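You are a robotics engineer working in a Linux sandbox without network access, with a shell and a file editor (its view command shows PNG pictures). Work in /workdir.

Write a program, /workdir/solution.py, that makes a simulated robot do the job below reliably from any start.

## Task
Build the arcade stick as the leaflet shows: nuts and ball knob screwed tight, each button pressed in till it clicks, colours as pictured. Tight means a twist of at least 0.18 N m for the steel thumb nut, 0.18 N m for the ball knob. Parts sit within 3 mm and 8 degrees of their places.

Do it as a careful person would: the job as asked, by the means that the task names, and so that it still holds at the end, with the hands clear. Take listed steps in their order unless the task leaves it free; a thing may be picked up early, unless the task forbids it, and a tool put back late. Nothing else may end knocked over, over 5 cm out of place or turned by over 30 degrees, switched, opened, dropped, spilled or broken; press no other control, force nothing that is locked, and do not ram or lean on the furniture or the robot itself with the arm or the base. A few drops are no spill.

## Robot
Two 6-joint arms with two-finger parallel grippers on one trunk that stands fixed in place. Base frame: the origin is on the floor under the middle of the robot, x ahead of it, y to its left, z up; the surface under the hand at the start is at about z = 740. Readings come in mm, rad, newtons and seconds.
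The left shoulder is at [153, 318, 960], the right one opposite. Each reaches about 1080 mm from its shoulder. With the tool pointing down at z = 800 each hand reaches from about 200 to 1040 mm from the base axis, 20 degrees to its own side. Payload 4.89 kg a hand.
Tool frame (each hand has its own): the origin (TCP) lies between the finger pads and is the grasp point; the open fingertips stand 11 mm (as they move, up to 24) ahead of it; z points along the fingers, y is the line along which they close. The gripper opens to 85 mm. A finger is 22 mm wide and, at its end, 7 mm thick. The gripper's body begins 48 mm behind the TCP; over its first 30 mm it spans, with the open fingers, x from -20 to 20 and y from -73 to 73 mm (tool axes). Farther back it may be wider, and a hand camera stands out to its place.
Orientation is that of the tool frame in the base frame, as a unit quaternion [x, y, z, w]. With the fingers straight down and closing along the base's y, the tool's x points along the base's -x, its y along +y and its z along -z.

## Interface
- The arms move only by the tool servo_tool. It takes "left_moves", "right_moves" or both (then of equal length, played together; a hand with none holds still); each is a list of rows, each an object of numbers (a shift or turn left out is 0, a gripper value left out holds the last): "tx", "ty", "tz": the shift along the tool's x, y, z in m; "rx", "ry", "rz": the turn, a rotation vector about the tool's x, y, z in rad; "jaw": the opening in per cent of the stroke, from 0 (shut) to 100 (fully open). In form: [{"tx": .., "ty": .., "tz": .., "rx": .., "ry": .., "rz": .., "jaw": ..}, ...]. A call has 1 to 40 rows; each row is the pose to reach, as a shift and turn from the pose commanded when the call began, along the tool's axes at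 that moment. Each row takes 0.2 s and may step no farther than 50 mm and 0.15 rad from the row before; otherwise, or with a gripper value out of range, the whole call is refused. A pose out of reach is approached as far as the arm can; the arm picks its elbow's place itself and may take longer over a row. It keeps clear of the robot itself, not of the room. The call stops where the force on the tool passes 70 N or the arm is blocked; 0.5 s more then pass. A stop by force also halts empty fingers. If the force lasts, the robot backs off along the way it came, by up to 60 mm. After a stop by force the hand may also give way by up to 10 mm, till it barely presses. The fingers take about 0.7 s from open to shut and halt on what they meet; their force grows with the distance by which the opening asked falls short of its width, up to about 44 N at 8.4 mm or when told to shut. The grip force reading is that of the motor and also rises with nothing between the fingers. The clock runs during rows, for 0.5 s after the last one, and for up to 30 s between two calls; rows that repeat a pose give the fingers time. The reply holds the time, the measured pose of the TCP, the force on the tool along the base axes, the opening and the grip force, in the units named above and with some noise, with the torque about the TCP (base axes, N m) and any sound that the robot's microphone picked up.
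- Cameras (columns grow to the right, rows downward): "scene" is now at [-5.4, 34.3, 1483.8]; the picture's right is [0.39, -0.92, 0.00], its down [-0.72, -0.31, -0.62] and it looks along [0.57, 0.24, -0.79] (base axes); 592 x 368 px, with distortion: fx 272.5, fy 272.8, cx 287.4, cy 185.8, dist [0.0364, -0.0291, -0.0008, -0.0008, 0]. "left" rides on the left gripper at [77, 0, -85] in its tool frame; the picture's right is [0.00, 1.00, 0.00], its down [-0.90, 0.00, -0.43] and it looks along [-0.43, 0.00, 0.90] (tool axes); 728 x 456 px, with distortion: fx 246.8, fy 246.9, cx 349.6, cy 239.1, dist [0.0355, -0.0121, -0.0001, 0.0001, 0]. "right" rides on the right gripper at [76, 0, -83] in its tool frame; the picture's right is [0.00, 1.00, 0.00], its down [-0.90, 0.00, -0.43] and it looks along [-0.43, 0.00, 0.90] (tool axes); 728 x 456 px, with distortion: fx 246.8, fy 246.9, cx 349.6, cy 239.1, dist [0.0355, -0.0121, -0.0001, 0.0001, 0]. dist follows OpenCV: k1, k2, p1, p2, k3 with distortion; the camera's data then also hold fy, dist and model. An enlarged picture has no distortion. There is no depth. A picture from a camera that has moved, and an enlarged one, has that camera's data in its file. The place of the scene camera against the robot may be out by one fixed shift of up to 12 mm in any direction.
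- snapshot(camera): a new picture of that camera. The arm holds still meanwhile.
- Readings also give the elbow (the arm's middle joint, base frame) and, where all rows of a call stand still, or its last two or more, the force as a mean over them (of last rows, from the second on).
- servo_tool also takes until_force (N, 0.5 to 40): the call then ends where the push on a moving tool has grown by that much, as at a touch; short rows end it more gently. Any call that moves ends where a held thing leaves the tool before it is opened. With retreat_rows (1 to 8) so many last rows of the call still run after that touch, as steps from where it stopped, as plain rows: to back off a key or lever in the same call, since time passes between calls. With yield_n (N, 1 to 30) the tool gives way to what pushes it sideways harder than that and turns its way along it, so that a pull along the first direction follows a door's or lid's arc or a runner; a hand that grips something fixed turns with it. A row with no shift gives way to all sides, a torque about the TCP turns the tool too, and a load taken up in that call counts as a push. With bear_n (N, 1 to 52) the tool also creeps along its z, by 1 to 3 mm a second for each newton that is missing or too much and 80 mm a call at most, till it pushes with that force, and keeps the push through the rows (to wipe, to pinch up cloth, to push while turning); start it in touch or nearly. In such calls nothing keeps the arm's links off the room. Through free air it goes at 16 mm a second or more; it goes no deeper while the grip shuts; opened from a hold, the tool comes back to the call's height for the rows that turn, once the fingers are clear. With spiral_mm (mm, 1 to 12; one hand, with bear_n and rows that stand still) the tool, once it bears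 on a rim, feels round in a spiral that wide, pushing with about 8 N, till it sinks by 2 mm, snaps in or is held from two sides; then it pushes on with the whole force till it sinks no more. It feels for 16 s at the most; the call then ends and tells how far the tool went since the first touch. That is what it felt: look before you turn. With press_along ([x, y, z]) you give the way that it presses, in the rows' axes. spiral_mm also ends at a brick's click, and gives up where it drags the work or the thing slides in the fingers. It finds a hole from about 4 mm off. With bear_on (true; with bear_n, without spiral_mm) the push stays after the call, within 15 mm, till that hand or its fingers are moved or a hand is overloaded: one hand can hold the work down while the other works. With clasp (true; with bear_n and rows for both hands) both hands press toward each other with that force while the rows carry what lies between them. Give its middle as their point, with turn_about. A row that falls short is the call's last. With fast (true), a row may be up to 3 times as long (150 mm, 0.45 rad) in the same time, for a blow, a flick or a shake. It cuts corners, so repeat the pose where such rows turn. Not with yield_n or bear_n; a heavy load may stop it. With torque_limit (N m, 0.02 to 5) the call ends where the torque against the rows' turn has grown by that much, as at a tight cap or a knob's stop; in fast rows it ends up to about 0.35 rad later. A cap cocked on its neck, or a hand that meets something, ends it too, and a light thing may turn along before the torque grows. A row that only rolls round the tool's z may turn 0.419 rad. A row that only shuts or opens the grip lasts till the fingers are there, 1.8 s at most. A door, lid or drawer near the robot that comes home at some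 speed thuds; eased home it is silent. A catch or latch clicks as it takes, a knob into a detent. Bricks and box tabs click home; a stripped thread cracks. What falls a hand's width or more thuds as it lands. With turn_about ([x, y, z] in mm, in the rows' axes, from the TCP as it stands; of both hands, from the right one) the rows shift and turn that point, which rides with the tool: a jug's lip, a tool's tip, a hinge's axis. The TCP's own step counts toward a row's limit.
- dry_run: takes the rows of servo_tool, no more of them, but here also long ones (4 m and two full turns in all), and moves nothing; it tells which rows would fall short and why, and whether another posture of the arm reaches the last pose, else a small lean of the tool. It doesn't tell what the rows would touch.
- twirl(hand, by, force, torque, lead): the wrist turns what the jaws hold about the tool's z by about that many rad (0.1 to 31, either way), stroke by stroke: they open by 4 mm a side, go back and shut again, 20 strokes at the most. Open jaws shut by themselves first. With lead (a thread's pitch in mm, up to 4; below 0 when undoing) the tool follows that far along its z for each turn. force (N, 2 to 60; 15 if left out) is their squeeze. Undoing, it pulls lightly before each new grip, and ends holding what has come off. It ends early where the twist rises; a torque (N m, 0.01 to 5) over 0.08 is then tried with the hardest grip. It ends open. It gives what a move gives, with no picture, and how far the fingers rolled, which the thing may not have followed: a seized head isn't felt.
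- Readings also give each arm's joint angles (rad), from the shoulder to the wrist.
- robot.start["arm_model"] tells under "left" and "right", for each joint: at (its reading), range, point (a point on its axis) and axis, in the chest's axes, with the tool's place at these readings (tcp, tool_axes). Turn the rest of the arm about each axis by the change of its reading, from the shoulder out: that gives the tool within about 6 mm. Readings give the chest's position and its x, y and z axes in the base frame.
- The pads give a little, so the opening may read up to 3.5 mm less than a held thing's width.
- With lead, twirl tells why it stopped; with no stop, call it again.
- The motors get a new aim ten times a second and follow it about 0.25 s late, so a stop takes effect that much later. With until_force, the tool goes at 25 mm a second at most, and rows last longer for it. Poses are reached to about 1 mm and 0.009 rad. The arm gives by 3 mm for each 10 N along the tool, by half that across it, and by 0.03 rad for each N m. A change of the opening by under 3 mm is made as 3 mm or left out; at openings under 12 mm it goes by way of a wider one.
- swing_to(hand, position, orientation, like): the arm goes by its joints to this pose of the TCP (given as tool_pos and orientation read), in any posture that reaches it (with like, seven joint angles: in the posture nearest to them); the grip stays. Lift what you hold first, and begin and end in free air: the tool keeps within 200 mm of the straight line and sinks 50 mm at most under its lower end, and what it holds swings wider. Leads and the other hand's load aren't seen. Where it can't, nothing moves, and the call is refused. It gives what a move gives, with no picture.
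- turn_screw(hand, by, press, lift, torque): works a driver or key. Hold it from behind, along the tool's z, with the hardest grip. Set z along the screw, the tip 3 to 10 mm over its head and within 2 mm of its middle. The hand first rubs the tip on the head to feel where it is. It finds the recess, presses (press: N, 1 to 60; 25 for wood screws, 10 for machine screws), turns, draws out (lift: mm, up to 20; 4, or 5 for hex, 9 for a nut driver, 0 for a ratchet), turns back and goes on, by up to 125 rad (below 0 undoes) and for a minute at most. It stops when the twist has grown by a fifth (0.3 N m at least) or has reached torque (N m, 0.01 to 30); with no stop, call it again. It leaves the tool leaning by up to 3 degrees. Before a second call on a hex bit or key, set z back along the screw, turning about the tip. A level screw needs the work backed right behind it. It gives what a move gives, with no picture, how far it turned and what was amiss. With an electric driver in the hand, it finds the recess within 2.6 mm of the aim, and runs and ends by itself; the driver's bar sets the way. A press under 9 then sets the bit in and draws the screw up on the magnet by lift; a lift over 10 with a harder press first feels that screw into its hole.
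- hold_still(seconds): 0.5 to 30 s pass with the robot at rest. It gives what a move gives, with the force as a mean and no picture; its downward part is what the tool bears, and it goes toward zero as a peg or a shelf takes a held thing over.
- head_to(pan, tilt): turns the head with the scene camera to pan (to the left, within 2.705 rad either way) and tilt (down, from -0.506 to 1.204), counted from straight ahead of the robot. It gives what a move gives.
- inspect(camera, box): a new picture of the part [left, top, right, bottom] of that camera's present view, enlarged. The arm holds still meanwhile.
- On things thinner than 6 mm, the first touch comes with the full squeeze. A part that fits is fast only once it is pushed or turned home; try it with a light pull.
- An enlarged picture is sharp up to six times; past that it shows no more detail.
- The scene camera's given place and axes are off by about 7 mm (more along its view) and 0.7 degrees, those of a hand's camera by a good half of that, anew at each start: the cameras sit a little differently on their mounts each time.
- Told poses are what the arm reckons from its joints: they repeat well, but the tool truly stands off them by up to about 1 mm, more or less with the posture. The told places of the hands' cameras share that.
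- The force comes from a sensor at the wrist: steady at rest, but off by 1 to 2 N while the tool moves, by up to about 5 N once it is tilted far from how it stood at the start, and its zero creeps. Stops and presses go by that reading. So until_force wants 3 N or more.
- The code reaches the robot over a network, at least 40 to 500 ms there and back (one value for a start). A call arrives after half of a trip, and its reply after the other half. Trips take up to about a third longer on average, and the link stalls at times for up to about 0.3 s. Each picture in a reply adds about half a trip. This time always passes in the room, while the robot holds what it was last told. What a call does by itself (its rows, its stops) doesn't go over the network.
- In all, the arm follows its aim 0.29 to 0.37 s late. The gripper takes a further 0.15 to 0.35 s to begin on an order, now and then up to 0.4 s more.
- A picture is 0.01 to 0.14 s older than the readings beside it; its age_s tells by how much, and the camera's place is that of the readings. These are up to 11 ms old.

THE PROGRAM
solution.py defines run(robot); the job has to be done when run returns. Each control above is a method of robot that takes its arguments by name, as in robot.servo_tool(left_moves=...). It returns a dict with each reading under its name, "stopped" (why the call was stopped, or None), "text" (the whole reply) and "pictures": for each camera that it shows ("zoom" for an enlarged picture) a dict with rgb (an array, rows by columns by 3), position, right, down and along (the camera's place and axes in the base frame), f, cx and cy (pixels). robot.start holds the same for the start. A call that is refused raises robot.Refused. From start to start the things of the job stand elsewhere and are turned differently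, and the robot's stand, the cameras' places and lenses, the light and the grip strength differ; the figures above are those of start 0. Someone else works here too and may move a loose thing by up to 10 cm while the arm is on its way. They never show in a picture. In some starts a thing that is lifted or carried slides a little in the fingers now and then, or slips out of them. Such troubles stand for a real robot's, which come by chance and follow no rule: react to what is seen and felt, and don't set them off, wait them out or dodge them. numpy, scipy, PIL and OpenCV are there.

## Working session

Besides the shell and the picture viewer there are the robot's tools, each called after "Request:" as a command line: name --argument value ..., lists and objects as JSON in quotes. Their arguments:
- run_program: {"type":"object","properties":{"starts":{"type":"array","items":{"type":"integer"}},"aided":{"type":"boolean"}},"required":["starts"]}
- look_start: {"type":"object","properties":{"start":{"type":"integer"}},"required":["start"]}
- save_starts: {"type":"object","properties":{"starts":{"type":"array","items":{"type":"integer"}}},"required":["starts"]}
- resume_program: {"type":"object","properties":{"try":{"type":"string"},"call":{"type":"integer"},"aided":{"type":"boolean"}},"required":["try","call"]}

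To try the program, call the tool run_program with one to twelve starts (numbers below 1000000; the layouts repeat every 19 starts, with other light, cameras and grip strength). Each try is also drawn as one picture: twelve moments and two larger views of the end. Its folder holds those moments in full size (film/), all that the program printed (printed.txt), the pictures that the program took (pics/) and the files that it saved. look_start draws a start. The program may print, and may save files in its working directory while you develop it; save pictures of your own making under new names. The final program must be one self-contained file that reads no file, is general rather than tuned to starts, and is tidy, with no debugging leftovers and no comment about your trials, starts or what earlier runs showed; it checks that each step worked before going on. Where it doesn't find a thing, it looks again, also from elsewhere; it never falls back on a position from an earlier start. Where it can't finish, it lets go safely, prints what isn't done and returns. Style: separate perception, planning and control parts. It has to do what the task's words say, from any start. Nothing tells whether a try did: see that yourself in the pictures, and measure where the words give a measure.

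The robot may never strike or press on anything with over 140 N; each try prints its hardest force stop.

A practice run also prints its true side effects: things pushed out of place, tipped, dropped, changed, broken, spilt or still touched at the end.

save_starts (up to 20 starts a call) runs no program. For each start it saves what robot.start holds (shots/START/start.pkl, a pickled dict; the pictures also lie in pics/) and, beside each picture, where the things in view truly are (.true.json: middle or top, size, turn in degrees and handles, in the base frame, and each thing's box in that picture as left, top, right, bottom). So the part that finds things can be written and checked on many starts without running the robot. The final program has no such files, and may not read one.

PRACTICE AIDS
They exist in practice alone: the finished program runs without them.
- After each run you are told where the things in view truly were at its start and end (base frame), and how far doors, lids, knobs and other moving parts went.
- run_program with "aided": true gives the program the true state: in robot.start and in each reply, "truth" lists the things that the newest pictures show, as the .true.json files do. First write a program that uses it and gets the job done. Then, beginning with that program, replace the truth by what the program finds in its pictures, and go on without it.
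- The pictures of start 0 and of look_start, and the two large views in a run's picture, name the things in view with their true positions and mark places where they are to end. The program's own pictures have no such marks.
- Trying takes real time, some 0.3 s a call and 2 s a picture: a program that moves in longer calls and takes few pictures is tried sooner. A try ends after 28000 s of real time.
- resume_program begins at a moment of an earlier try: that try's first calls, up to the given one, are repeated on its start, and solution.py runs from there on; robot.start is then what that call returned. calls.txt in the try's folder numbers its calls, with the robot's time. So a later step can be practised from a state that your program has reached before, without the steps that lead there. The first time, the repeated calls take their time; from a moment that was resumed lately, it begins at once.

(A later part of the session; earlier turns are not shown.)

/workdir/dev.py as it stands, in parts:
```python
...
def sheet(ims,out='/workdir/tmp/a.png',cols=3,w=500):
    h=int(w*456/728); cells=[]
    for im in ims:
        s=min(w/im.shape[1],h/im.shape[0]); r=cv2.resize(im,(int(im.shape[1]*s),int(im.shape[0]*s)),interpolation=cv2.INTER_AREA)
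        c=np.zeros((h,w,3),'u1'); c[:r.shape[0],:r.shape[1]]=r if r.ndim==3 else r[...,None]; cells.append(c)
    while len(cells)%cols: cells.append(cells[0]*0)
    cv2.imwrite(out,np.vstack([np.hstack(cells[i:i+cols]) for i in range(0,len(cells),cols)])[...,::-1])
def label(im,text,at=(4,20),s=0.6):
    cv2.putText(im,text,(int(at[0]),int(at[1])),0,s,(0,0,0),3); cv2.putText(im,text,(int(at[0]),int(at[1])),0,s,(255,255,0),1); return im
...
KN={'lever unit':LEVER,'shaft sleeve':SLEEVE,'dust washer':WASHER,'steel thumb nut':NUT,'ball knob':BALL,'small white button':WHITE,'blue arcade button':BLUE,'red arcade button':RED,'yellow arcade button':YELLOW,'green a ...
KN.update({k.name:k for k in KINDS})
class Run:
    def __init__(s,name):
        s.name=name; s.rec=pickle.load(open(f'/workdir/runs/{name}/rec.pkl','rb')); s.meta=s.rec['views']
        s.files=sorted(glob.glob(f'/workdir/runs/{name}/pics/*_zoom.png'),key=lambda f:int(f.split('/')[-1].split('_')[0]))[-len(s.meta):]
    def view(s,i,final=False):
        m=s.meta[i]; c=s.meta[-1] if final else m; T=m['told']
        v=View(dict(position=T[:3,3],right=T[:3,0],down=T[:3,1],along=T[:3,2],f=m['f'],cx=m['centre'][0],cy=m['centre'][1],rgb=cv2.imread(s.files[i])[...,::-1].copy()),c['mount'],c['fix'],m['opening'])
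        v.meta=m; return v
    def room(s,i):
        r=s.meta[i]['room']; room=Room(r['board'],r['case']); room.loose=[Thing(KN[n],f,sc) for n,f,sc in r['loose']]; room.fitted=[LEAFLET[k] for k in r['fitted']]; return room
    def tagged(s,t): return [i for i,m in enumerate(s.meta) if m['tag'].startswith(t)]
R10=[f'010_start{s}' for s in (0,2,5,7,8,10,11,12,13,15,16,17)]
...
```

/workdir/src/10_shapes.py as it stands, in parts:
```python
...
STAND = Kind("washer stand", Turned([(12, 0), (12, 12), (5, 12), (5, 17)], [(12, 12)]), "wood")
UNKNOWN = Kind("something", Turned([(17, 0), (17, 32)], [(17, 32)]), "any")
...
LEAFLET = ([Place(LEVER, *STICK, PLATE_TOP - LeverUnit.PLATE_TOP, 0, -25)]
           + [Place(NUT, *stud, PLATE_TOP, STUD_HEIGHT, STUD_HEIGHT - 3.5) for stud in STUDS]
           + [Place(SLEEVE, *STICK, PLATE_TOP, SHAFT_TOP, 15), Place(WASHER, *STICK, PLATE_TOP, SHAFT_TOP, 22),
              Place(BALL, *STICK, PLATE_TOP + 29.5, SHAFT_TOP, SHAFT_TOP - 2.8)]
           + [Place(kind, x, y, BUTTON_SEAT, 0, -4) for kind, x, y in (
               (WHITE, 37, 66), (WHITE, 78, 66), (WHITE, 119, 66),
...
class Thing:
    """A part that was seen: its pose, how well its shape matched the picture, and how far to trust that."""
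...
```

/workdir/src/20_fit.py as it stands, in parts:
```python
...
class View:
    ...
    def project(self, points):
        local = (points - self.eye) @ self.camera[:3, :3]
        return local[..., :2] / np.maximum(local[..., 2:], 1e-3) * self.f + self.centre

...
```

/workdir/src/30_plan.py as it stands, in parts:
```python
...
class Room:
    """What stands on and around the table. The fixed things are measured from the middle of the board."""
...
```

View /workdir/runs/011_start4/film.png

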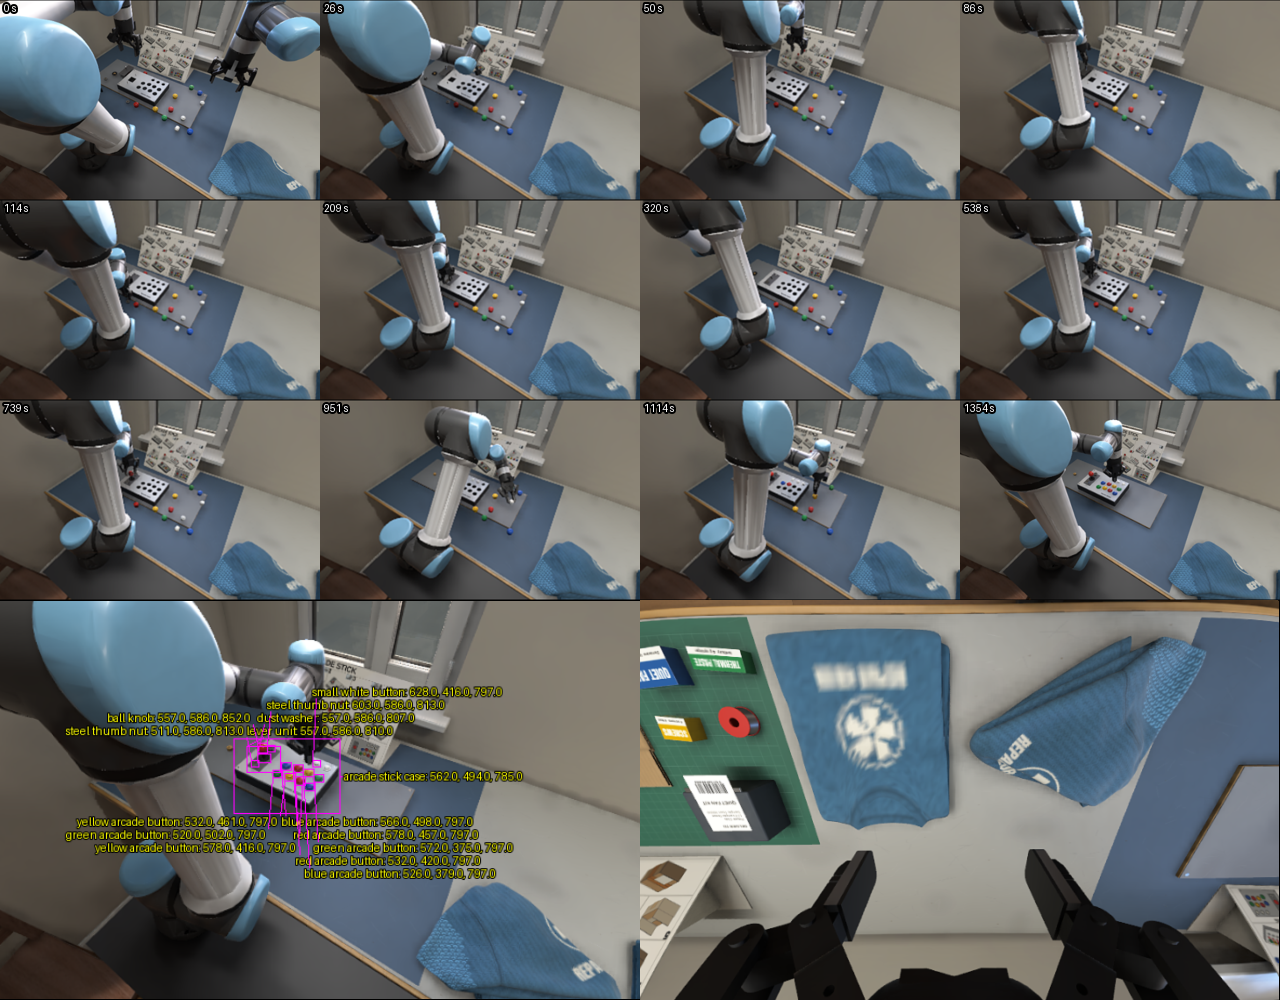

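```bash
cd /workdir && grep -v "locate\|pick (" runs/011_start4/log.txt | sed -n '88,150p' | cut -c1-200; echo; echo START1; grep -v "locate" runs/011_start1/log.txt | cut -c1-230
```

```text
[739 s c185 p56] twirl (31 0.30)  -> False at [555.4 585.5 868.6] F[ 0.5 -0.4 -0.6] w50.9 q-2.68  fingers rolled: 19.373 strokes: 7 
[739 s c186 p57] measure (<place ball knob -91.74 -5.04> . 35.11)  -> [-91.8  -5.   36.3]  
[809 s c190 p57] twirl (31 0.30)  -> False at [555.8 585.5 867.3] F[0.8 0.1 0. ] w50.9 q-2.68  fingers rolled: 15.708 strokes: 6 
[809 s c191 p58] measure (<place ball knob -91.74 -5.04> . 33.70)  -> [-91.8  -4.9  33.5]  
[839 s c195 p58] twirl (31 0.30)  -> True at [555.8 585.9 865.5] F[ 0.3 -0.3 -0.5] w50.6 q-1.49 the twist at the wrist rose to the torque asked for fingers rolled: 2.269 strokes: 3 
[839 s c196 p59] measure (<place ball knob -91.74 -5.04> . 33.70)  -> [-91.7  -5.1  33.4]  
[841 s c197 p59] ===== 6 white button
[845 s c199 p60] examine (<white button [637.8  97.5 766.5] t0 s0.92 tr0.00> [-0.  0.  1.])  -> (. (<blue button [713.7 141.3 766.3] t0 s0.85 tr0.88> <white button [638.1  98.1 766.5] t0 s0.93 tr0.94>
[847 s c201 p61] second_look (<white button [638.1  98.1 766.5] t0 s0.93 tr0.94> .)  -> <white button [637.8  98.1 765.5] t0 s0.92 tr0.94>  
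[853 s c203 p61] feel ([637.8  98.1 789.1] 5)  -> 0.53 at [638.2  98.2 788.8] F[ 0.8 -0.2  0.6] w43.2 q-1.52   
[855 s c204 p61] set_opening (22.20)  -> None at [638.2  98.2 789. ] F[ 0.7 -0.2  0.6] w27.2 q-1.52   
[859 s c207 p62] fit_in_fingers (<white button [-0.2 -0.  23.5] t180 s0.00 tr0.00> .)  -> <white button [ 1.  -0.1 23. ] t179 s0.76 tr0.00>  
[859 s c208 p63] track_case (.)  -> True [560.71, 494.33, 800.59] yaw -90.30 tilt 0.08 sup 0.92 
[866 s c212 p63] feel ([627.6 456.4 828.6] 10) {'step': 1.5} -> 8.26 at [627.4 456.7 836.9] F[-0.3 -0.3  0.5] w27.2 q-0.82 stopped in row 8 (left hand): the force on the tool changed by as much as was
[870 s c213 p63] bear (10 [ 0. -0. -1.]) {'spiral_mm': 3} -> None at [626.9 456.8 826. ] F[1.  0.4 0.8] w27.2 q-0.83 stopped in row 10 (left hand): it sank and bears again, or is held from two sides; 
[872 s c214 p63] set_opening (33.20)  -> None at [626.9 456.8 826. ] F[ 0.8 -0.1  0.3] w33.6 q-0.83   
[872 s c214 p63] set_in (<place white button 37.00 66.00>)  -> (<place white button 37.00 66.00> -12.15)  
[875 s c216 p63] set_opening (0)  -> None at [627.  456.8 849.8] F[ 1.  -0.1  0. ] w0.0 q-0.83   
[877 s c217 p63] feel ([626.5 457.  828.9] 5) {'step': 2} -> 7.45 at [626.8 457.5 836.3] F[ 0.8 -0.7  1.2] w0.0 q-0.83 stopped in row 9 (left hand): the force on the tool changed by as much as was ask
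[880 s c218 p63] bear (25 [ 0. -0. -1.])  -> None at [627.  457.6 835.9] F[-5.  -1.6 24.3] w0.0 q-0.83   
[883 s c219 p63]     heard: snap
[883 s c219 p63] bear (35 [ 0. -0. -1.])  -> None at [626.7 457.6 834.9] F[-6.6 -1.7 33.3] w0.0 q-0.83   
[885 s c221 p63] ===== 7 white button
[888 s c223 p64] examine (<white button [471.2 152.3 766.5] t0 s0.84 tr0.00> [-0.  0.  1.])  -> (. (<red button [492.  242.6 766.3] t0 s0.89 tr0.92> <blue button [420.7  86.9 754.5] t0 s0.90 tr0.90> <
[891 s c225 p65] second_look (<white button [471.7 153.3 766.5] t0 s0.87 tr0.88> .)  -> <white button [471.6 153.3 765.6] t0 s0.84 tr0.88>  
[897 s c227 p65] feel ([471.6 153.3 789.2] 5)  -> 0.49 at [471.3 153.4 789.6] F[ 0.9 -0.3 -0.2] w43.5 q-0.74   
[899 s c228 p65] set_opening (22.20)  -> None at [471.3 153.4 789.7] F[ 1.  -0.2 -0.3] w27.2 q-0.74   
[903 s c231 p66] fit_in_fingers (<white button [-0.3  0.  24.1] t180 s0.00 tr0.00> .)  -> <white button [ 0.5 -0.  23.9] t179 s0.76 tr0.00>  
[903 s c232 p67] track_case (.)  -> True [560.85, 494.42, 800.48] yaw -90.29 tilt 0.10 sup 0.92 
[911 s c236 p67] feel ([627.1 415.6 828.1] 10) {'step': 1.5} -> 9.55 at [627.4 416.  837.6] F[ 0.8 -0.4  0.3] w27.2 q-1.01 stopped in row 8 (left hand): the force on the tool changed by as much as was
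[915 s c237 p67] bear (10 [ 0. -0. -1.]) {'spiral_mm': 3} -> None at [626.8 415.7 826.2] F[0.9 0.2 1.9] w27.2 q-1.01 stopped in row 10 (left hand): it sank and bears again, or is held from two sides; 
[916 s c238 p67] set_opening (33.20)  -> None at [626.8 415.8 826.2] F[1.1 0.4 0.5] w33.6 q-1.01   
[916 s c238 p67] set_in (<place white button 78.00 66.00>)  -> (<place white button 78.00 66.00> -12.86)  
[919 s c240 p67] set_opening (0)  -> None at [626.9 416.  849.2] F[ 0.2 -1.1  0. ] w0.0 q-1.02   
[922 s c241 p67] feel ([626.4 416.1 828.9] 5) {'step': 2} -> 7.36 at [626.6 416.4 836.2] F[ 0.2 -0.4  1. ] w0.0 q-1.02 stopped in row 9 (left hand): the force on the tool changed by as much as was ask
[925 s c242 p67]     heard: snap
[925 s c242 p67] bear (25 [ 0. -0. -1.])  -> None at [626.7 416.  834.7] F[-5.2 -1.5 24.4] w0.0 q-1.02   
[927 s c244 p67] ===== 8 white button
[930 s c246 p68] examine (<white button [399.9 155.5 752.9] t83 s0.73 tr0.00> [-0.  0.  1.])  -> (. (<red button [491.6 242.4 766.3] t0 s0.88 tr0.90> <blue button [420.3  86.8 754.5] t0 s0.84 tr0.82> 
[935 s c248 p69] second_look (<white button [399.6 155.4 752.6] t84 s0.68 tr0.64> .)  -> <white button [399.6 155.  751.7] t84 s0.66 tr0.64>  
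[943 s c251 p69] feel ([385.9 155.1 767.7] 5)  -> 0.47 at [386.3 155.2 768. ] F[-0.7 -0.8 -0.2] w43.5 q0.43   
[944 s c252 p69] set_opening (22.20)  -> None at [386.1 155.2 767.9] F[-0.8 -0.9 -0.2] w26.9 q0.43   
[954 s c255 p69] feel ([579.1 161.7 786.6] 4)  -> 0.47 at [579.4 161.4 786.6] F[9.5 1.  4. ] w26.9 q0.45   
[956 s c256 p69] feel ([579.1 161.7 777.6] 3) {'step': 1.0} -> 3.99 at [579.1 162.1 781.6] F[9.8 0.9 3.9] w26.9 q0.46 stopped in row 8 (left hand): the force on the tool changed by as much as was aske
[957 s c257 p69] set_opening (41.20)  -> None at [579.1 162.1 781.6] F[9.8 1.  3.9] w41.6 q0.46   
[959 s c258 p69] put_down (0)  -> None  
[962 s c260 p70] examine (<white button [568.9 151.5 766.4] t0 s0.00 tr0.00> [-0.  0.  1.])  -> (. (<red button [492.5 242.7 766.3] t0 s0.83 tr0.85> <yellow button [601.8 269.  766.4] t0 s0.84 tr0.84>
[965 s c262 p71] second_look (<white button [569.3 152.4 766.5] t0 s0.91 tr0.92> .)  -> <white button [569.4 152.3 765.6] t0 s0.91 tr0.92>  
[971 s c264 p71] feel ([569.4 152.3 789.3] 5)  -> 0.40 at [569.8 152.4 789.2] F[ 0.3 -0.6  0.6] w43.5 q0.50   
[972 s c265 p71] set_opening (22.20)  -> None at [569.7 152.3 789.4] F[ 0.8 -0.4  0.5] w27.2 q0.50   
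[977 s c268 p72] fit_in_fingers (<white button [ 0.2  0.  23.8] t180 s0.00 tr0.00> .)  -> <white button [ 0.6  0.  23.9] t179 s0.76 tr0.00>  
[977 s c269 p73] track_case (.)  -> True [561.14, 494.33, 800.45] yaw -90.28 tilt 0.12 sup 0.92 
[984 s c273 p73] feel ([627.1 374.1 828.1] 10) {'step': 1.5} -> 9.54 at [627.3 374.1 837.6] F[0.8 0.1 0.9] w27.2 q-1.20 stopped in row 9 (left hand): the force on the tool changed by as much as was as
[988 s c274 p73] bear (10 [ 0. -0. -1.]) {'spiral_mm': 3} -> None at [626.6 374.7 825.9] F[ 0.8 -0.2  1.1] w27.2 q-1.20 stopped in row 10 (left hand): it sank and bears again, or is held from two side
[990 s c275 p73] set_opening (33.20)  -> None at [626.6 374.7 825.9] F[ 0.7 -0.6  0.7] w33.6 q-1.20   
[990 s c275 p73] set_in (<place white button 119.00 66.00>)  -> (<place white button 119.00 66.00> -13.17)  
[993 s c277 p73] set_opening (0)  -> None at [626.5 374.8 850.1] F[ 1.  -0.3  0.3] w0.0 q-1.21   
[995 s c278 p73] feel ([626.5 375.1 828.9] 5) {'step': 2} -> 7.30 at [626.8 375.  836.2] F[ 1.6 -0.7  0.6] w0.0 q-1.21 stopped in row 9 (left hand): the force on the tool changed by as much as was ask
[998 s c279 p73] bear (25 [ 0. -0. -1.])  -> None at [626.9 375.1 835.8] F[-5.6 -1.  26.1] w0.0 q-1.21   
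[1001 s c280 p73]     heard: snap
[1001 s c280 p73] bear (35 [ 0. -0. -1.])  -> None at [626.7 375.3 834.8] F[-8.  -1.1 35.6] w0.0 q-1.21   
[1004 s c282 p73] ===== 9 blue button
[1006 s c284 p74] examine (<blue button [713.7 141.3 766.3] t0 s0.85 tr0.00> [-0.  0.  1.])  -> (. (<green button [733.2 209.8 766.3] t0 s0.91 tr0.94> <blue button [713.9 142.5 766.4] t0 s0.92 tr0.94>

START1
[70 s c36 p17] survey ((-200 -500) (200 480))  -> None lever1 thumb2 shaft1 dust 1 ball 1 white3 blue 2 red b2 yello2 green2 somet0 cpu 9.0
[70 s c36 p17] ===== 0 lever unit
[74 s c38 p18] examine (<lever unit [774.4 688.9 781.9] t0 s0.78 tr0.00> [-0.  0.  1.])  -> (. (<lever unit [774.2 689.  781.9] t0 s0.78 tr0.75> <dust washer [671.6 618.7 765.4] t0 s0.77 tr0.75>))  
[74 s c38 p18] pick ([809.2 669.5 964.1] <lever unit [774.2 689.  781.9] t0 s0.78 tr0.75> <place lever unit -92.00 -5.00>)  -> <grip w9.8 o26 lean0 c0.1 putNone>  
[77 s c40 p19] second_look (<lever unit [774.2 689.  781.9] t0 s0.78 tr0.75> .) RAISED Trouble('the lever unit is not as it was seen')
[77 s c40 p19] PRINT lever unit: the lever unit is not as it was seen
[77 s c40 p19] recover ()  -> None  
[80 s c42 p20] examine (<lever unit [774.2 689.  781.9] t0 s0.78 tr0.00> [-0.  0.  1.])  -> (. (<lever unit [708.4 673.4 782. ] t0 s0.65 tr0.63>))  cpu 1.2
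[83 s c44 p21] examine (<lever unit [708.4 673.4 782. ] t0 s0.65 tr0.00> [-0.  0.  1.])  -> (. (<lever unit [708.5 673.5 781.9] t0 s0.80 tr0.77> <ball knob [663.1 786.3 754.6] t0 s0.91 tr0.89>))  cpu 1.1
[83 s c44 p21] pick ([743.  655.  963.8] <lever unit [708.5 673.5 781.9] t0 s0.80 tr0.77> <place lever unit -92.00 -5.00>)  -> <grip w9.8 o26 lean0 c0.2 putNone>  
[86 s c46 p22] second_look (<lever unit [708.5 673.5 781.9] t0 s0.80 tr0.77> .)  -> <lever unit [708.5 673.4 778.5] t0 s0.85 tr0.77>  cpu 1.3
[86 s c46 p22] pick ([709.1 673.7 864.7] <lever unit [708.5 673.4 778.5] t0 s0.85 tr0.77> <place lever unit -92.00 -5.00>)  -> <grip w9.8 o26 lean0 c0.9 putNone>  
[92 s c48 p22] feel ([708.5 673.4 810.7] 5)  -> 0.34 at [708.3 673.2 810.7] F[ 0.2 -0.6  0.3] w26.5 q-0.90   
[94 s c49 p22] set_opening (4.80)  -> None at [708.3 673.6 810.9] F[ 0.2 -0.2  0.4] w9.0 q-0.90   
[99 s c52 p23] fit_in_fingers (<lever unit [-0.2  0.  32.4] t180 s0.00 tr0.00> .)  -> <lever unit [ 1.3  0.1 31.9] t178 s0.56 tr0.00>  
[99 s c53 p24] track_case (.)  -> True [573.53, 373.43, 797.44] yaw 23.06 tilt 2.09 sup 0.91 
[107 s c55 p24] feel ([489.5 332.9 828.7] 10) {'step': 1.5} -> 0.71 at [489.6 333.6 828.6] F[-0.2  0.1 -1.3] w9.0 q-2.10   
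[108 s c56 p24] set_opening (15.80)  -> None at [489.5 333.6 828.6] F[-0.1 -0.1  0.4] w16.4 q-2.10   
[108 s c56 p24] set_in (<place lever unit -92.00 -5.00>)  -> (<place lever unit -92.00 -5.00> -27.86)  
[109 s c57 p24] ===== 1 thumb nut
[112 s c59 p25] examine (<thumb nut [510.3 614.2 747.3] t0 s0.74 tr0.00> [-0.  0.  1.])  -> (. (<shaft sleeve [544.2 571.2 766.6] t0 s0.92 tr0.92> <thumb nut [511.2 613.4 747.3] t0 s0.62 tr0.63>))  cpu 1.3
[112 s c59 p25] pick ([516.5 568.6 879.6] <thumb nut [511.2 613.4 747.3] t0 s0.62 tr0.63> <place thumb nut -92.00 -51.00>)  -> <grip w25.5 o42 lean0 c0.1 putNone>  
[116 s c61 p26] second_look (<thumb nut [511.2 613.4 747.3] t0 s0.62 tr0.63> .)  -> <thumb nut [511.2 613.  744.3] t0 s0.70 tr0.63>  
[116 s c61 p26] pick ([511.9 613.6 819.6] <thumb nut [511.2 613.  744.3] t0 s0.70 tr0.63> <place thumb nut -92.00 -51.00>)  -> <grip w25.5 o42 lean0 c0.5 putNone>  
[122 s c63 p26] feel ([511.2 613.  765.8] 5)  -> 0.12 at [511.1 613.  765.7] F[ 0.  -0.7 -0.1] w41.7 q-1.21   
[124 s c64 p26] set_opening (20.50)  -> None at [511.  613.7 765.6] F[-0.2 -0.3  0.2] w25.7 q-1.21   
[129 s c67 p27] fit_in_fingers (<thumb nut [-0.5 -0.  21.3] t180 s0.00 tr0.00> .)  -> <thumb nut [ 1.8  0.1 20.2] t178 s0.60 tr0.00>  
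[129 s c68 p28] track_case (.)  -> True [573.24, 373.52, 797.2] yaw 23.11 tilt 2.03 sup 0.96 
[136 s c72 p28] feel ([506.9 289.8 827. ] 10) {'step': 1.5} -> 5.73 at [506.7 290.3 832.7] F[-0.6  0.   1.2] w25.4 q-2.12 stopped in row 10 (left hand): the force on the tool changed by as much as was asked; the   
[138 s c73 p28] set_opening (31.50)  -> None at [506.9 289.3 832.6] F[0.1 0.1 0.6] w31.6 q-2.12   
[138 s c73 p28] set_in (<place thumb nut -92.00 -51.00>)  -> (<place thumb nut -92.00 -51.00> 9.91)  
[206 s c77 p28] twirl (31 0.30)  -> False at [506.6 290.7 834.6] F[-0.4  0.1  0.6] w38.2 q-2.62  fingers rolled: 16.232 strokes: 6 
[206 s c78 p29] measure (<place thumb nut -92.00 -51.00> . 4.91)  -> [-92.  -51.    4.9]  
[274 s c82 p29] twirl (31 0.30)  -> False at [506.8 290.6 828.8] F[-0.4  0.1  0.5] w38.2 q-2.61  fingers rolled: 15.708 strokes: 6 
[274 s c83 p30] measure (<place thumb nut -92.00 -51.00> . 4.20)  -> [-92.  -51.    4.2]  
[316 s c87 p30] twirl (31 0.30)  -> True at [506.6 291.1 828.7] F[-0.7  0.3  0.7] w38.2 q-1.45 the twist at the wrist rose to the torque asked for fingers rolled: 5.288 strokes: 4 
[316 s c88 p31] measure (<place thumb nut -92.00 -51.00> . 4.20)  -> [-92.1 -50.9   2.2]  
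[318 s c89 p31] ===== 2 thumb nut
[321 s c91 p32] examine (<thumb nut [556.2 664.4 759.3] t0 s0.72 tr0.00> [-0.  0.  1.])  -> (. (<thumb nut [553.8 665.2 761.2] t16 s0.74 tr0.65>))  
[321 s c91 p32] pick ([583.8 628.  891.8] <thumb nut [553.8 665.2 761.2] t16 s0.74 tr0.65> <place thumb nut -92.00 41.00>)  -> <grip w25.5 o42 lean16 c0.3 putNone>  
[324 s c93 p33] second_look (<thumb nut [553.8 665.2 761.2] t16 s0.74 tr0.65> .)  -> <thumb nut [557.1 662.2 747.1] t0 s0.86 tr0.65>  
[324 s c93 p33] pick ([570.4 652.5 830. ] <thumb nut [557.1 662.2 747.1] t0 s0.86 tr0.65> <place thumb nut -92.00 41.00>) RAISED Trouble('the thumb nut lies where the fingers cannot take it')
[324 s c93 p33] PRINT thumb nut: the thumb nut lies where the fingers cannot take it
[324 s c93 p33] recover ()  -> None  
[327 s c95 p34] examine (<thumb nut [557.1 662.2 747.1] t0 s0.86 tr0.00> [-0.  0.  1.])  -> (. (<thumb nut [554.6 665.9 761.8] t18 s0.67 tr0.59> <shaft sleeve [544.4 571.6 766.6] t0 s0.89 tr0.89>))  
[327 s c95 p34] pick ([593.9 635.4 880.2] <thumb nut [554.6 665.9 761.8] t18 s0.67 tr0.59> <place thumb nut -92.00 41.00>)  -> <grip w25.5 o42 lean18 c0.3 putNone>  
[331 s c97 p35] second_look (<thumb nut [554.6 665.9 761.8] t18 s0.67 tr0.59> .)  -> <thumb nut [556.7 662.5 747.5] t0 s0.81 tr0.59>  
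[331 s c97 p35] pick ([552.  643.5 829.4] <thumb nut [556.7 662.5 747.5] t0 s0.81 tr0.59> <place thumb nut -92.00 41.00>) RAISED Trouble('the thumb nut lies where the fingers cannot take it')
[331 s c97 p35] PRINT thumb nut: the thumb nut lies where the fingers cannot take it
[331 s c97 p35] recover ()  -> None  
[334 s c99 p36] examine (<thumb nut [556.7 662.5 747.5] t0 s0.81 tr0.00> [-0.  0.  1.])  -> (. (<dust washer [670.8 619.4 765.4] t0 s0.79 tr0.79> <thumb nut [556.2 663.7 759.3] t0 s0.56 tr0.57>))  
[334 s c99 p36] pick ([562.7 616.  880.1] <thumb nut [556.2 663.7 759.3] t0 s0.56 tr0.57> <place thumb nut -92.00 41.00>)  -> <grip w25.5 o42 lean0 c0.1 putNone>  
[337 s c101 p37] second_look (<thumb nut [556.2 663.7 759.3] t0 s0.56 tr0.57> .)  -> <thumb nut [555.9 662.2 755.5] t0 s0.66 tr0.57>  
[337 s c101 p37] pick ([556.5 663.5 831.2] <thumb nut [555.9 662.2 755.5] t0 s0.66 tr0.57> <place thumb nut -92.00 41.00>)  -> <grip w25.5 o42 lean0 c0.7 putNone>  
[343 s c103 p37] feel ([555.9 662.2 777. ] 5)  -> 0.50 at [556.  662.7 777. ] F[-0.6  0.2  0.4] w41.3 q-2.00   
[345 s c104 p37] set_opening (20.50)  -> None at [556.  662.7 776.9] F[-0.3  0.1  0.5] w25.7 q-2.00   
[348 s c107 p38] fit_in_fingers (<thumb nut [-0.5  0.  21.4] t180 s0.00 tr0.00> .)  -> <thumb nut [-0.5 -0.  21.4] t178 s0.57 tr0.00>  
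[348 s c108 p39] track_case (.)  -> True [573.16, 374.03, 797.27] yaw 22.83 tilt 1.99 sup 0.89 
[356 s c112 p39] feel ([472.2 377.5 826.7] 10) {'step': 1.5} -> 3.25 at [471.6 376.7 829.8] F[-0.3  0.5  0.5] w25.4 q-2.34 stopped in row 12 (left hand): the force on the tool changed by as much as was asked; the   
[357 s c113 p39] set_opening (31.50)  -> None at [472.4 376.9 829.8] F[-0.5  0.1  0.9] w31.2 q-2.34   
[357 s c113 p39] set_in (<place thumb nut -92.00 41.00>)  -> (<place thumb nut -92.00 41.00> 7.31)  
[425 s c115 p39] twirl (31 0.30)  -> False at [471.2 376.1 830.5] F[-0.1 -0.1  0.2] w38.2 q-2.67  fingers rolled: 16.057 strokes: 6 
[425 s c116 p40] measure (<place thumb nut -92.00 41.00> . 4.20)  -> None  
[492 s c118 p40] twirl (31 0.30)  -> False at [470.  375.4 830.1] F[-0.2  0.   0.2] w38.2 q-2.66  fingers rolled: 15.708 strokes: 6 
[492 s c119 p41] measure (<place thumb nut -92.00 41.00> . 4.20)  -> None  
[533 s c123 p41] twirl (31 0.30)  -> True at [470.5 376.1 830.3] F[-0.7 -0.1  0.3] w38.2 q-1.55 the twist at the wrist rose to the torque asked for fingers rolled: 5.288 strokes: 4 
[533 s c124 p42] measure (<place thumb nut -92.00 41.00> . 4.20)  -> None  
[547 s c126 p42] twirl (31 0.30)  -> True at [470.3 376.3 831.2] F[-0.3  0.3  0. ] w38.2 q-1.59 the twist at the wrist rose to the torque asked for fingers rolled: 0.0 strokes: 2 
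[547 s c127 p43] measure (<place thumb nut -92.00 41.00> . 4.20)  -> None  
[564 s c131 p43] twirl (31 0.30)  -> True at [470.3 376.5 831.1] F[-0.2  0.  -0.1] w38.2 q-1.61 the twist at the wrist rose to the torque asked for fingers rolled: 0.0 strokes: 2 
[564 s c132 p44] measure (<place thumb nut -92.00 41.00> . 4.20)  -> None  
[564 s c132 p44] Traceback (most recent call last):
  File "solution.py", line 1844, in run
    try: _run(Spy(robot))
         ~~~~^^^^^^^^^^^^
  File "solution.py", line 1771, in run
    builder.add(place)
    ~~~~~~~~~~~^^^^^^^
  File "solution.py", line 1840, in add
    def add(self, place): REC['tag'] = '%d %s' % (LEAFLET.index(place), place.kind.name); log('=====', REC['tag']); _add(self, place); dump()
                                                                                                                    ~~~~^^^^^^^^^^^^^
  File "solution.py", line 1649, in add
    self.screw_tight(aimed, height)
    ~~~~~~~~~~~~~~~~^^^^^^^^^^^^^^^
  File "solution.py", line 1743, in screw_tight
    raise Lost(f"the {place.kind.name} is not tight")
<run_path>.Lost: the thumb nut is not tight

[564 s c132 p44] PRINT FAILED Lost('the thumb nut is not tight')
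[564 s c132 p44] PRINT end 2
```

```bash
cd /workdir && grep -v "locate" runs/011_start2/log.txt | cut -c1-230 | head -64
```

```text
[72 s c34 p16] survey ((-200 -500) (200 480))  -> None lever1 thumb2 shaft1 dust 1 ball 1 white3 blue 2 red b2 yello2 green2 somet0 cpu 11.9
[72 s c34 p16] ===== 0 lever unit
[75 s c36 p17] examine (<lever unit [752.6 715.1 781.8] t0 s0.73 tr0.00> [-0.  0.  1.])  -> (. (<lever unit [753.4 715.4 781.8] t0 s0.79 tr0.77>))  
[75 s c36 p17] pick ([792.1 715.9 964.4] <lever unit [753.4 715.4 781.8] t0 s0.79 tr0.77> <place lever unit -92.00 -5.00>)  -> <grip w9.8 o26 lean0 c0.1 putNone>  
[78 s c38 p18] second_look (<lever unit [753.4 715.4 781.8] t0 s0.79 tr0.77> .)  -> <lever unit [753.5 715.4 779.8] t0 s0.66 tr0.77>  cpu 1.5
[78 s c38 p18] pick ([753.7 714.8 864. ] <lever unit [753.5 715.4 779.8] t0 s0.66 tr0.77> <place lever unit -92.00 -5.00>)  -> <grip w9.8 o26 lean0 c0.0 putNone>  
[85 s c40 p18] feel ([753.5 715.4 812. ] 5)  -> 0.17 at [753.6 715.6 812. ] F[0.1 0.2 0.3] w26.4 q-0.51   
[87 s c41 p18] set_opening (4.80)  -> None at [753.5 715.8 811.9] F[-0.1  0.5  0.3] w8.8 q-0.50   
[92 s c44 p19] fit_in_fingers (<lever unit [ 0.1 -0.  32.1] t180 s0.00 tr0.00> .)  -> <lever unit [ 0.9 -0.  31.4] t180 s0.67 tr0.00>  
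[92 s c45 p20] track_case (.)  -> True [610.78, 393.66, 800.69] yaw -90.25 tilt 0.06 sup 0.95 
[102 s c49 p20] feel ([606.3 486.5 834.2] 10) {'step': 1.5} -> 0.40 at [606.4 486.2 834.5] F[-0.1  0.2 -1.7] w8.8 q1.20   
[103 s c50 p20] set_opening (15.80)  -> None at [606.4 486.2 834.6] F[0.2 0.4 0.3] w16.0 q1.21   
[103 s c50 p20] set_in (<place lever unit -92.00 -5.00>)  -> (<place lever unit -92.00 -5.00> -27.51)  
[104 s c51 p20] ===== 1 thumb nut
[107 s c53 p21] examine (<thumb nut [479.2 531.9 752.2] t57 s0.71 tr0.00> [-0.  0.  1.])  -> (. (<thumb nut [480.8 531.6 752.2] t58 s0.78 tr0.69>))  
[107 s c53 p21] pick ([456.  572.6 884.7] <thumb nut [480.8 531.6 752.2] t58 s0.78 tr0.69> <place thumb nut -92.00 -51.00>)  -> <grip w25.5 o38 lean18 c2.5 put0>  cpu 1.5
[113 s c55 p22] second_look (<thumb nut [480.8 531.6 752.2] t58 s0.78 tr0.69> .)  -> <thumb nut [480.6 531.8 751.4] t58 s0.77 tr0.69>  
[113 s c55 p22] pick ([458.8 536.5 822.3] <thumb nut [480.6 531.8 751.4] t58 s0.77 tr0.69> <place thumb nut -92.00 -51.00>)  -> <grip w25.5 o38 lean17 c2.5 put0>  cpu 1.5
[121 s c57 p22] feel ([472.4 533.  774. ] 5)  -> 0.47 at [472.6 533.  773.6] F[-0.3 -0.3  0.8] w37.2 q-0.17   
[123 s c58 p22] set_opening (20.50)  -> None at [472.6 532.9 773.6] F[ 0.  -0.3  0.7] w26.0 q-0.17   
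[125 s c59 p22] put_down (0) RAISED Trouble('there is no room to put the thumb nut down')
[125 s c59 p22] PRINT thumb nut: there is no room to put the thumb nut down
[125 s c59 p22] put_down (0) RAISED Trouble('there is no room to put the thumb nut down')
[125 s c59 p22] PRINT there is no room to put the thumb nut down
[125 s c59 p22] recover ()  -> None  
[128 s c61 p23] examine (<thumb nut [586.3 773.7 762.4] t33 s0.72 tr0.00> [-0.  0.  1.])  -> (. (<dust washer [620.5 668.2 765.4] t0 s0.90 tr0.92> <thumb nut [583.3 774.9 762.1] t25 s0.74 tr0.65> <shaft sleeve [632.9 802.7 754.6] 
[128 s c61 p23] pick ([626.9 799.1 895.4] <thumb nut [583.3 774.9 762.1] t25 s0.74 tr0.65> <place thumb nut -92.00 -51.00>)  -> <grip w25.5 o42 lean25 c0.6 putNone>  
[133 s c62 p23]     heard: thud, thud
[133 s c62 p23] PRINT thumb nut: the thumb nut is not between the fingers
[135 s c63 p23] set_opening (39.50)  -> None at [578.6 743.5 827.4] F[ 0.1  0.3 -0.2] w38.8 q0.72   
[135 s c63 p23] recover ()  -> None  
[136 s c65 p24] examine (<thumb nut [580.1 754.9 759.4] t0 s0.00 tr0.00> [-0.  0.  1.])  -> (. (<ball knob [498.7 729.  766.6] t0 s0.92 tr0.95> <thumb nut [560.8 829.9 752.5] t87 s0.65 tr0.58>))  cpu 1.6
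[140 s c67 p25] examine (<thumb nut [560.8 829.9 752.5] t87 s0.65 tr0.00> [-0.  0.  1.])  -> (. (<thumb nut [560.7 830.1 752.2] t90 s0.75 tr0.70> <thumb nut [582.8 775.4 761.6] t19 s0.78 tr0.70>))  cpu 1.2
[140 s c67 p25] pick ([567.3 875.9 885.2] <thumb nut [560.7 830.1 752.2] t90 s0.75 tr0.70> <place thumb nut -92.00 -51.00>)  -> <grip w25.5 o42 lean0 c0.1 put90>  
[144 s c69 p26] second_look (<thumb nut [560.7 830.1 752.2] t90 s0.75 tr0.70> .)  -> <thumb nut [560.8 830.4 750.2] t90 s0.59 tr0.70>  
[144 s c69 p26] pick ([561.4 832.8 821.8] <thumb nut [560.8 830.4 750.2] t90 s0.59 tr0.70> <place thumb nut -92.00 -51.00>)  -> <grip w25.5 o42 lean0 c0.0 put90>  
[152 s c72 p26] feel ([561.4 832.4 769.6] 5)  -> 0.65 at [561.8 832.3 770.1] F[0.1 0.4 0.4] w42.0 q0.35   
[153 s c73 p26] set_opening (20.50)  -> None at [561.8 832.3 770. ] F[0.1 0.6 0.5] w25.2 q0.36   
[160 s c76 p26] feel ([421.1 833.  777.1] 4)  -> 0.51 at [421.1 832.6 776.7] F[ 0.1  0.2 -0.3] w25.2 q0.47   
[162 s c77 p26] feel ([421.1 833.  768.1] 3) {'step': 1.0} -> 1.73 at [420.6 833.2 769.7] F[0.4 0.1 0.7] w25.2 q0.47 stopped in row 9 (left hand): the force on the tool changed by as much as was asked; the c  
[164 s c78 p26] set_opening (39.50)  -> None at [420.6 833.2 769.7] F[0.3 0.4 0.5] w39.2 q0.47   
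[165 s c79 p26] put_down (90)  -> None  
[167 s c81 p27] examine (<thumb nut [420.6 831.  749.9] t90 s0.00 tr0.00> [-0.  0.  1.])  -> (. (<thumb nut [421.4 830.  752.3] t90 s0.75 tr0.71>))  
[167 s c81 p27] pick ([420.7 876.5 882.9] <thumb nut [421.4 830.  752.3] t90 s0.75 tr0.71> <place thumb nut -92.00 -51.00>)  -> <grip w25.5 o42 lean0 c0.1 put90>  
[170 s c83 p28] second_look (<thumb nut [421.4 830.  752.3] t90 s0.75 tr0.71> .)  -> <thumb nut [421.  830.2 751.5] t90 s0.60 tr0.71>  
[170 s c83 p28] pick ([421.6 832.7 821.6] <thumb nut [421.  830.2 751.5] t90 s0.60 tr0.71> <place thumb nut -92.00 -51.00>)  -> <grip w25.5 o42 lean0 c0.0 put90>  
[177 s c85 p28] feel ([421.  832.2 770.9] 5)  -> 0.56 at [421.3 832.5 770.6] F[0.4 0.2 0.4] w41.2 q0.46   
[179 s c86 p28] set_opening (20.50)  -> None at [421.4 832.5 770.7] F[0.2 0.3 0.4] w25.2 q0.46   
[185 s c89 p28] feel ([421.1 833.3 776.4] 4)  -> 0.56 at [421.1 833.8 776.2] F[-0.1  0.   0. ] w25.2 q0.47   
[188 s c90 p28] feel ([421.1 833.3 767.4] 3) {'step': 1.0} -> 3.49 at [421.3 833.6 770.9] F[0.4 0.1 1.1] w25.2 q0.47 stopped in row 9 (left hand): the force on the tool changed by as much as was asked; the c  
[189 s c91 p28] set_opening (39.50)  -> None at [421.3 833.6 771. ] F[0.2 0.4 0.6] w39.2 q0.47   
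[191 s c92 p28] put_down (90)  -> None  
[193 s c94 p29] examine (<thumb nut [421.4 831.1 751.7] t90 s0.00 tr0.00> [-0.  0.  1.])  -> (. (<thumb nut [423.4 830.9 752.4] t89 s0.72 tr0.68>))  
[193 s c94 p29] pick ([421.2 877.8 885.6] <thumb nut [423.4 830.9 752.4] t89 s0.72 tr0.68> <place thumb nut -92.00 -51.00>)  -> <grip w25.5 o42 lean1 c0.1 put90>  
[196 s c96 p30] second_look (<thumb nut [423.4 830.9 752.4] t89 s0.72 tr0.68> .)  -> <thumb nut [423.3 831.  752. ] t89 s0.57 tr0.68>  
[196 s c96 p30] pick ([423.6 832.4 821.4] <thumb nut [423.3 831.  752. ] t89 s0.57 tr0.68> <place thumb nut -92.00 -51.00>)  -> <grip w25.5 o42 lean1 c0.0 put90>  
[202 s c98 p30] feel ([423.3 832.8 771.4] 5)  -> 0.35 at [423.4 833.1 771.4] F[0.1 0.1 0.3] w41.2 q0.47   
[205 s c99 p30] set_opening (20.50)  -> None at [423.5 833.1 771.5] F[0.1 0.3 0.3] w25.6 q0.47   
[210 s c102 p30] feel ([421.2 833.3 776.7] 4)  -> 0.09 at [421.2 833.2 776.7] F[0.2 0.5 0.3] w25.6 q0.48   
[213 s c103 p30] feel ([421.2 833.3 767.7] 3) {'step': 1.0} -> 3.86 at [421.3 833.3 771.6] F[ 0.3 -0.1  0.9] w25.6 q0.47 stopped in row 8 (left hand): the force on the tool changed by as much as was asked; the c  
[214 s c104 p30] set_opening (39.50)  -> None at [421.3 833.3 771.6] F[ 0.1 -0.2  0.5] w39.6 q0.47   
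[215 s c105 p30] put_down (90)  -> None  
[218 s c107 p31] examine (<thumb nut [421.2 830.8 752.1] t90 s0.00 tr0.00> [-0.  0.  1.])  -> (. (<thumb nut [414.8 830.7 752.4] t89 s0.72 tr0.68>))  
[218 s c107 p31] pick ([421.3 877.9 885.1] <thumb nut [414.8 830.7 752.4] t89 s0.72 tr0.68> <place thumb nut -92.00 -51.00>)  -> <grip w25.5 o42 lean1 c0.1 put90>  
```

```bash
cd /workdir && python3 - <<'E'
p='dev.py'; s=open(p).read()
s=s.replace("""        r=s.meta[i]['room']; room=Room(r['board'],r['case']); room.loose=[Thing(KN[n],f,sc) for n,f,sc in r['loose']]; room.fitted=[LEAFLET[k] for k in r['fitted']]; return room
""","""        r=s.meta[i]['room']; room=Room(r['board'],r['case']); room.loose=[unplain(t) for t in r['loose']]; room.fitted=[LEAFLET[k] for k in r['fitted']]
        if 'leaflet' in r: room.leaflet,room.leaflet_doubt=r['leaflet'],r['doubt']
        return room
    def load(s,i): return unplain(s.meta[i]['room']['load'])
    def called(s,name): return [i for i,m in enumerate(s.meta) if name in m['caller']]
""")
s=s.replace("class Run:","KN['something']=UNKNOWN; KN['washer stand']=STAND\ndef unplain(t): return t and Thing(KN[t[0]],t[1],t[2],0,t[3] if len(t)>3 else 0)\nclass Run:")
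open(p,'w').write(s)
E
cat > tmp/q1.py <<'E'
import sys; sys.path.insert(0,'/workdir')
from dev import *
ims=[]
for n,I in (('011_start4',(21,25,27,28,31)),('011_start1',(26,31,32,37))):
    r=Run(n)
    for i in I:
        v=r.view(i); im=(255*(v.rgb/255.)**0.7).astype('u1')
        if i in (27,31,32) and v.f<900:
            q=v.project(np.array([555,664,760.] if n[-1]=='1' else [493,787,760.])).astype(int); im=im[max(q[1]-60,0):q[1]+60,q[0]-96:q[0]+96]; im=cv2.resize(im,(728,455),interpolation=cv2.INTER_CUBIC)
        ims.append(label(im.copy(),f'{n} {i} {v.meta["caller"][-3]} f{v.f:.0f}'))
sheet(ims,cols=3,w=600)
E
python3 tmp/q1.py
```

```text
Traceback (most recent call last):
  File "/workdir/tmp/q1.py", line 9, in <module>
    q=v.project(np.array([555,664,760.] if n[-1]=='1' else [493,787,760.])).astype(int); im=im[max(q[1]-60,0):q[1]+60,q[0]-96:q[0]+96]; im=cv2.resize(im,(728,455),interpolation=cv2.INTER_CUBIC)
                                                                                                                                           ~~~~~~~~~~^^^^^^^^^^^^^^^^^^^^^^^^^^^^^^^^^^^^^^^^^^^^
cv2.error: OpenCV(4.12.0) /io/opencv/modules/imgproc/src/resize.cpp:4208: error: (-215:Assertion failed) !ssize.empty() in function 'resize'
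```

View /workdir/tmp/a.png

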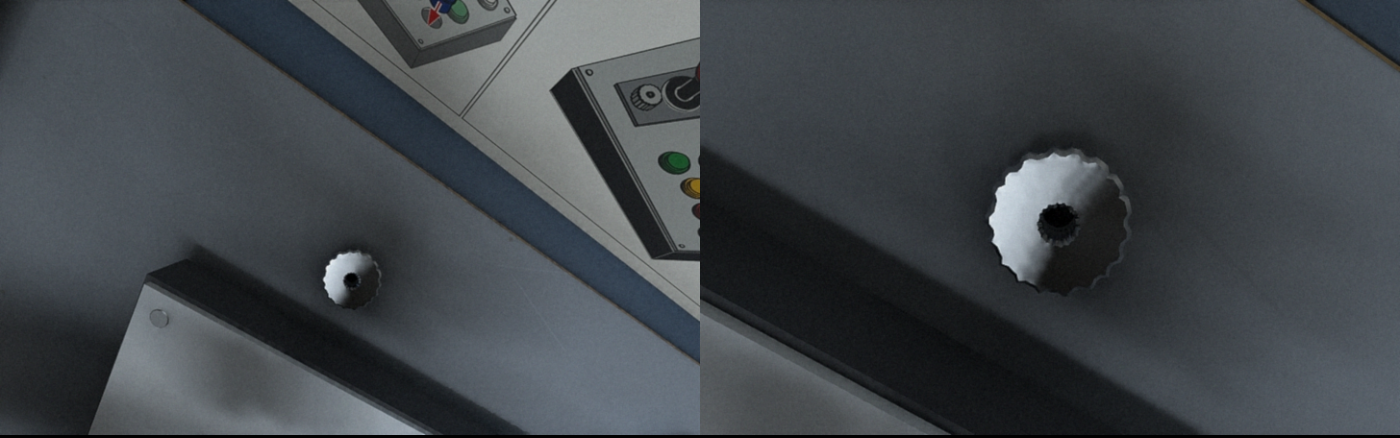

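```bash
cd /workdir && cat > tmp/q1.py <<'E'
import sys; sys.path.insert(0,'/workdir')
from dev import *
ims=[]
for n,I in (('011_start4',(20,21,25,28)),('011_start1',(26,31,32,37,39))):
    r=Run(n)
    for i in I:
        v=r.view(i); im=(255*(v.rgb/255.)**0.7).astype('u1')
        if 'examine' in v.meta['caller']:
            q=v.project(np.array([555,664,760.] if n[-1]=='1' else [493,787,760.])).astype(int); im=im[max(q[1]-60,0):q[1]+60,q[0]-96:q[0]+96]; im=cv2.resize(im,(728,455),interpolation=cv2.INTER_CUBIC)
        ims.append(label(im.copy(),f'{n} {i} {v.meta["caller"][-3]} f{v.f:.0f}'))
sheet(ims,cols=3,w=600)
E
python3 tmp/q1.py
```

```text
(no output)
```

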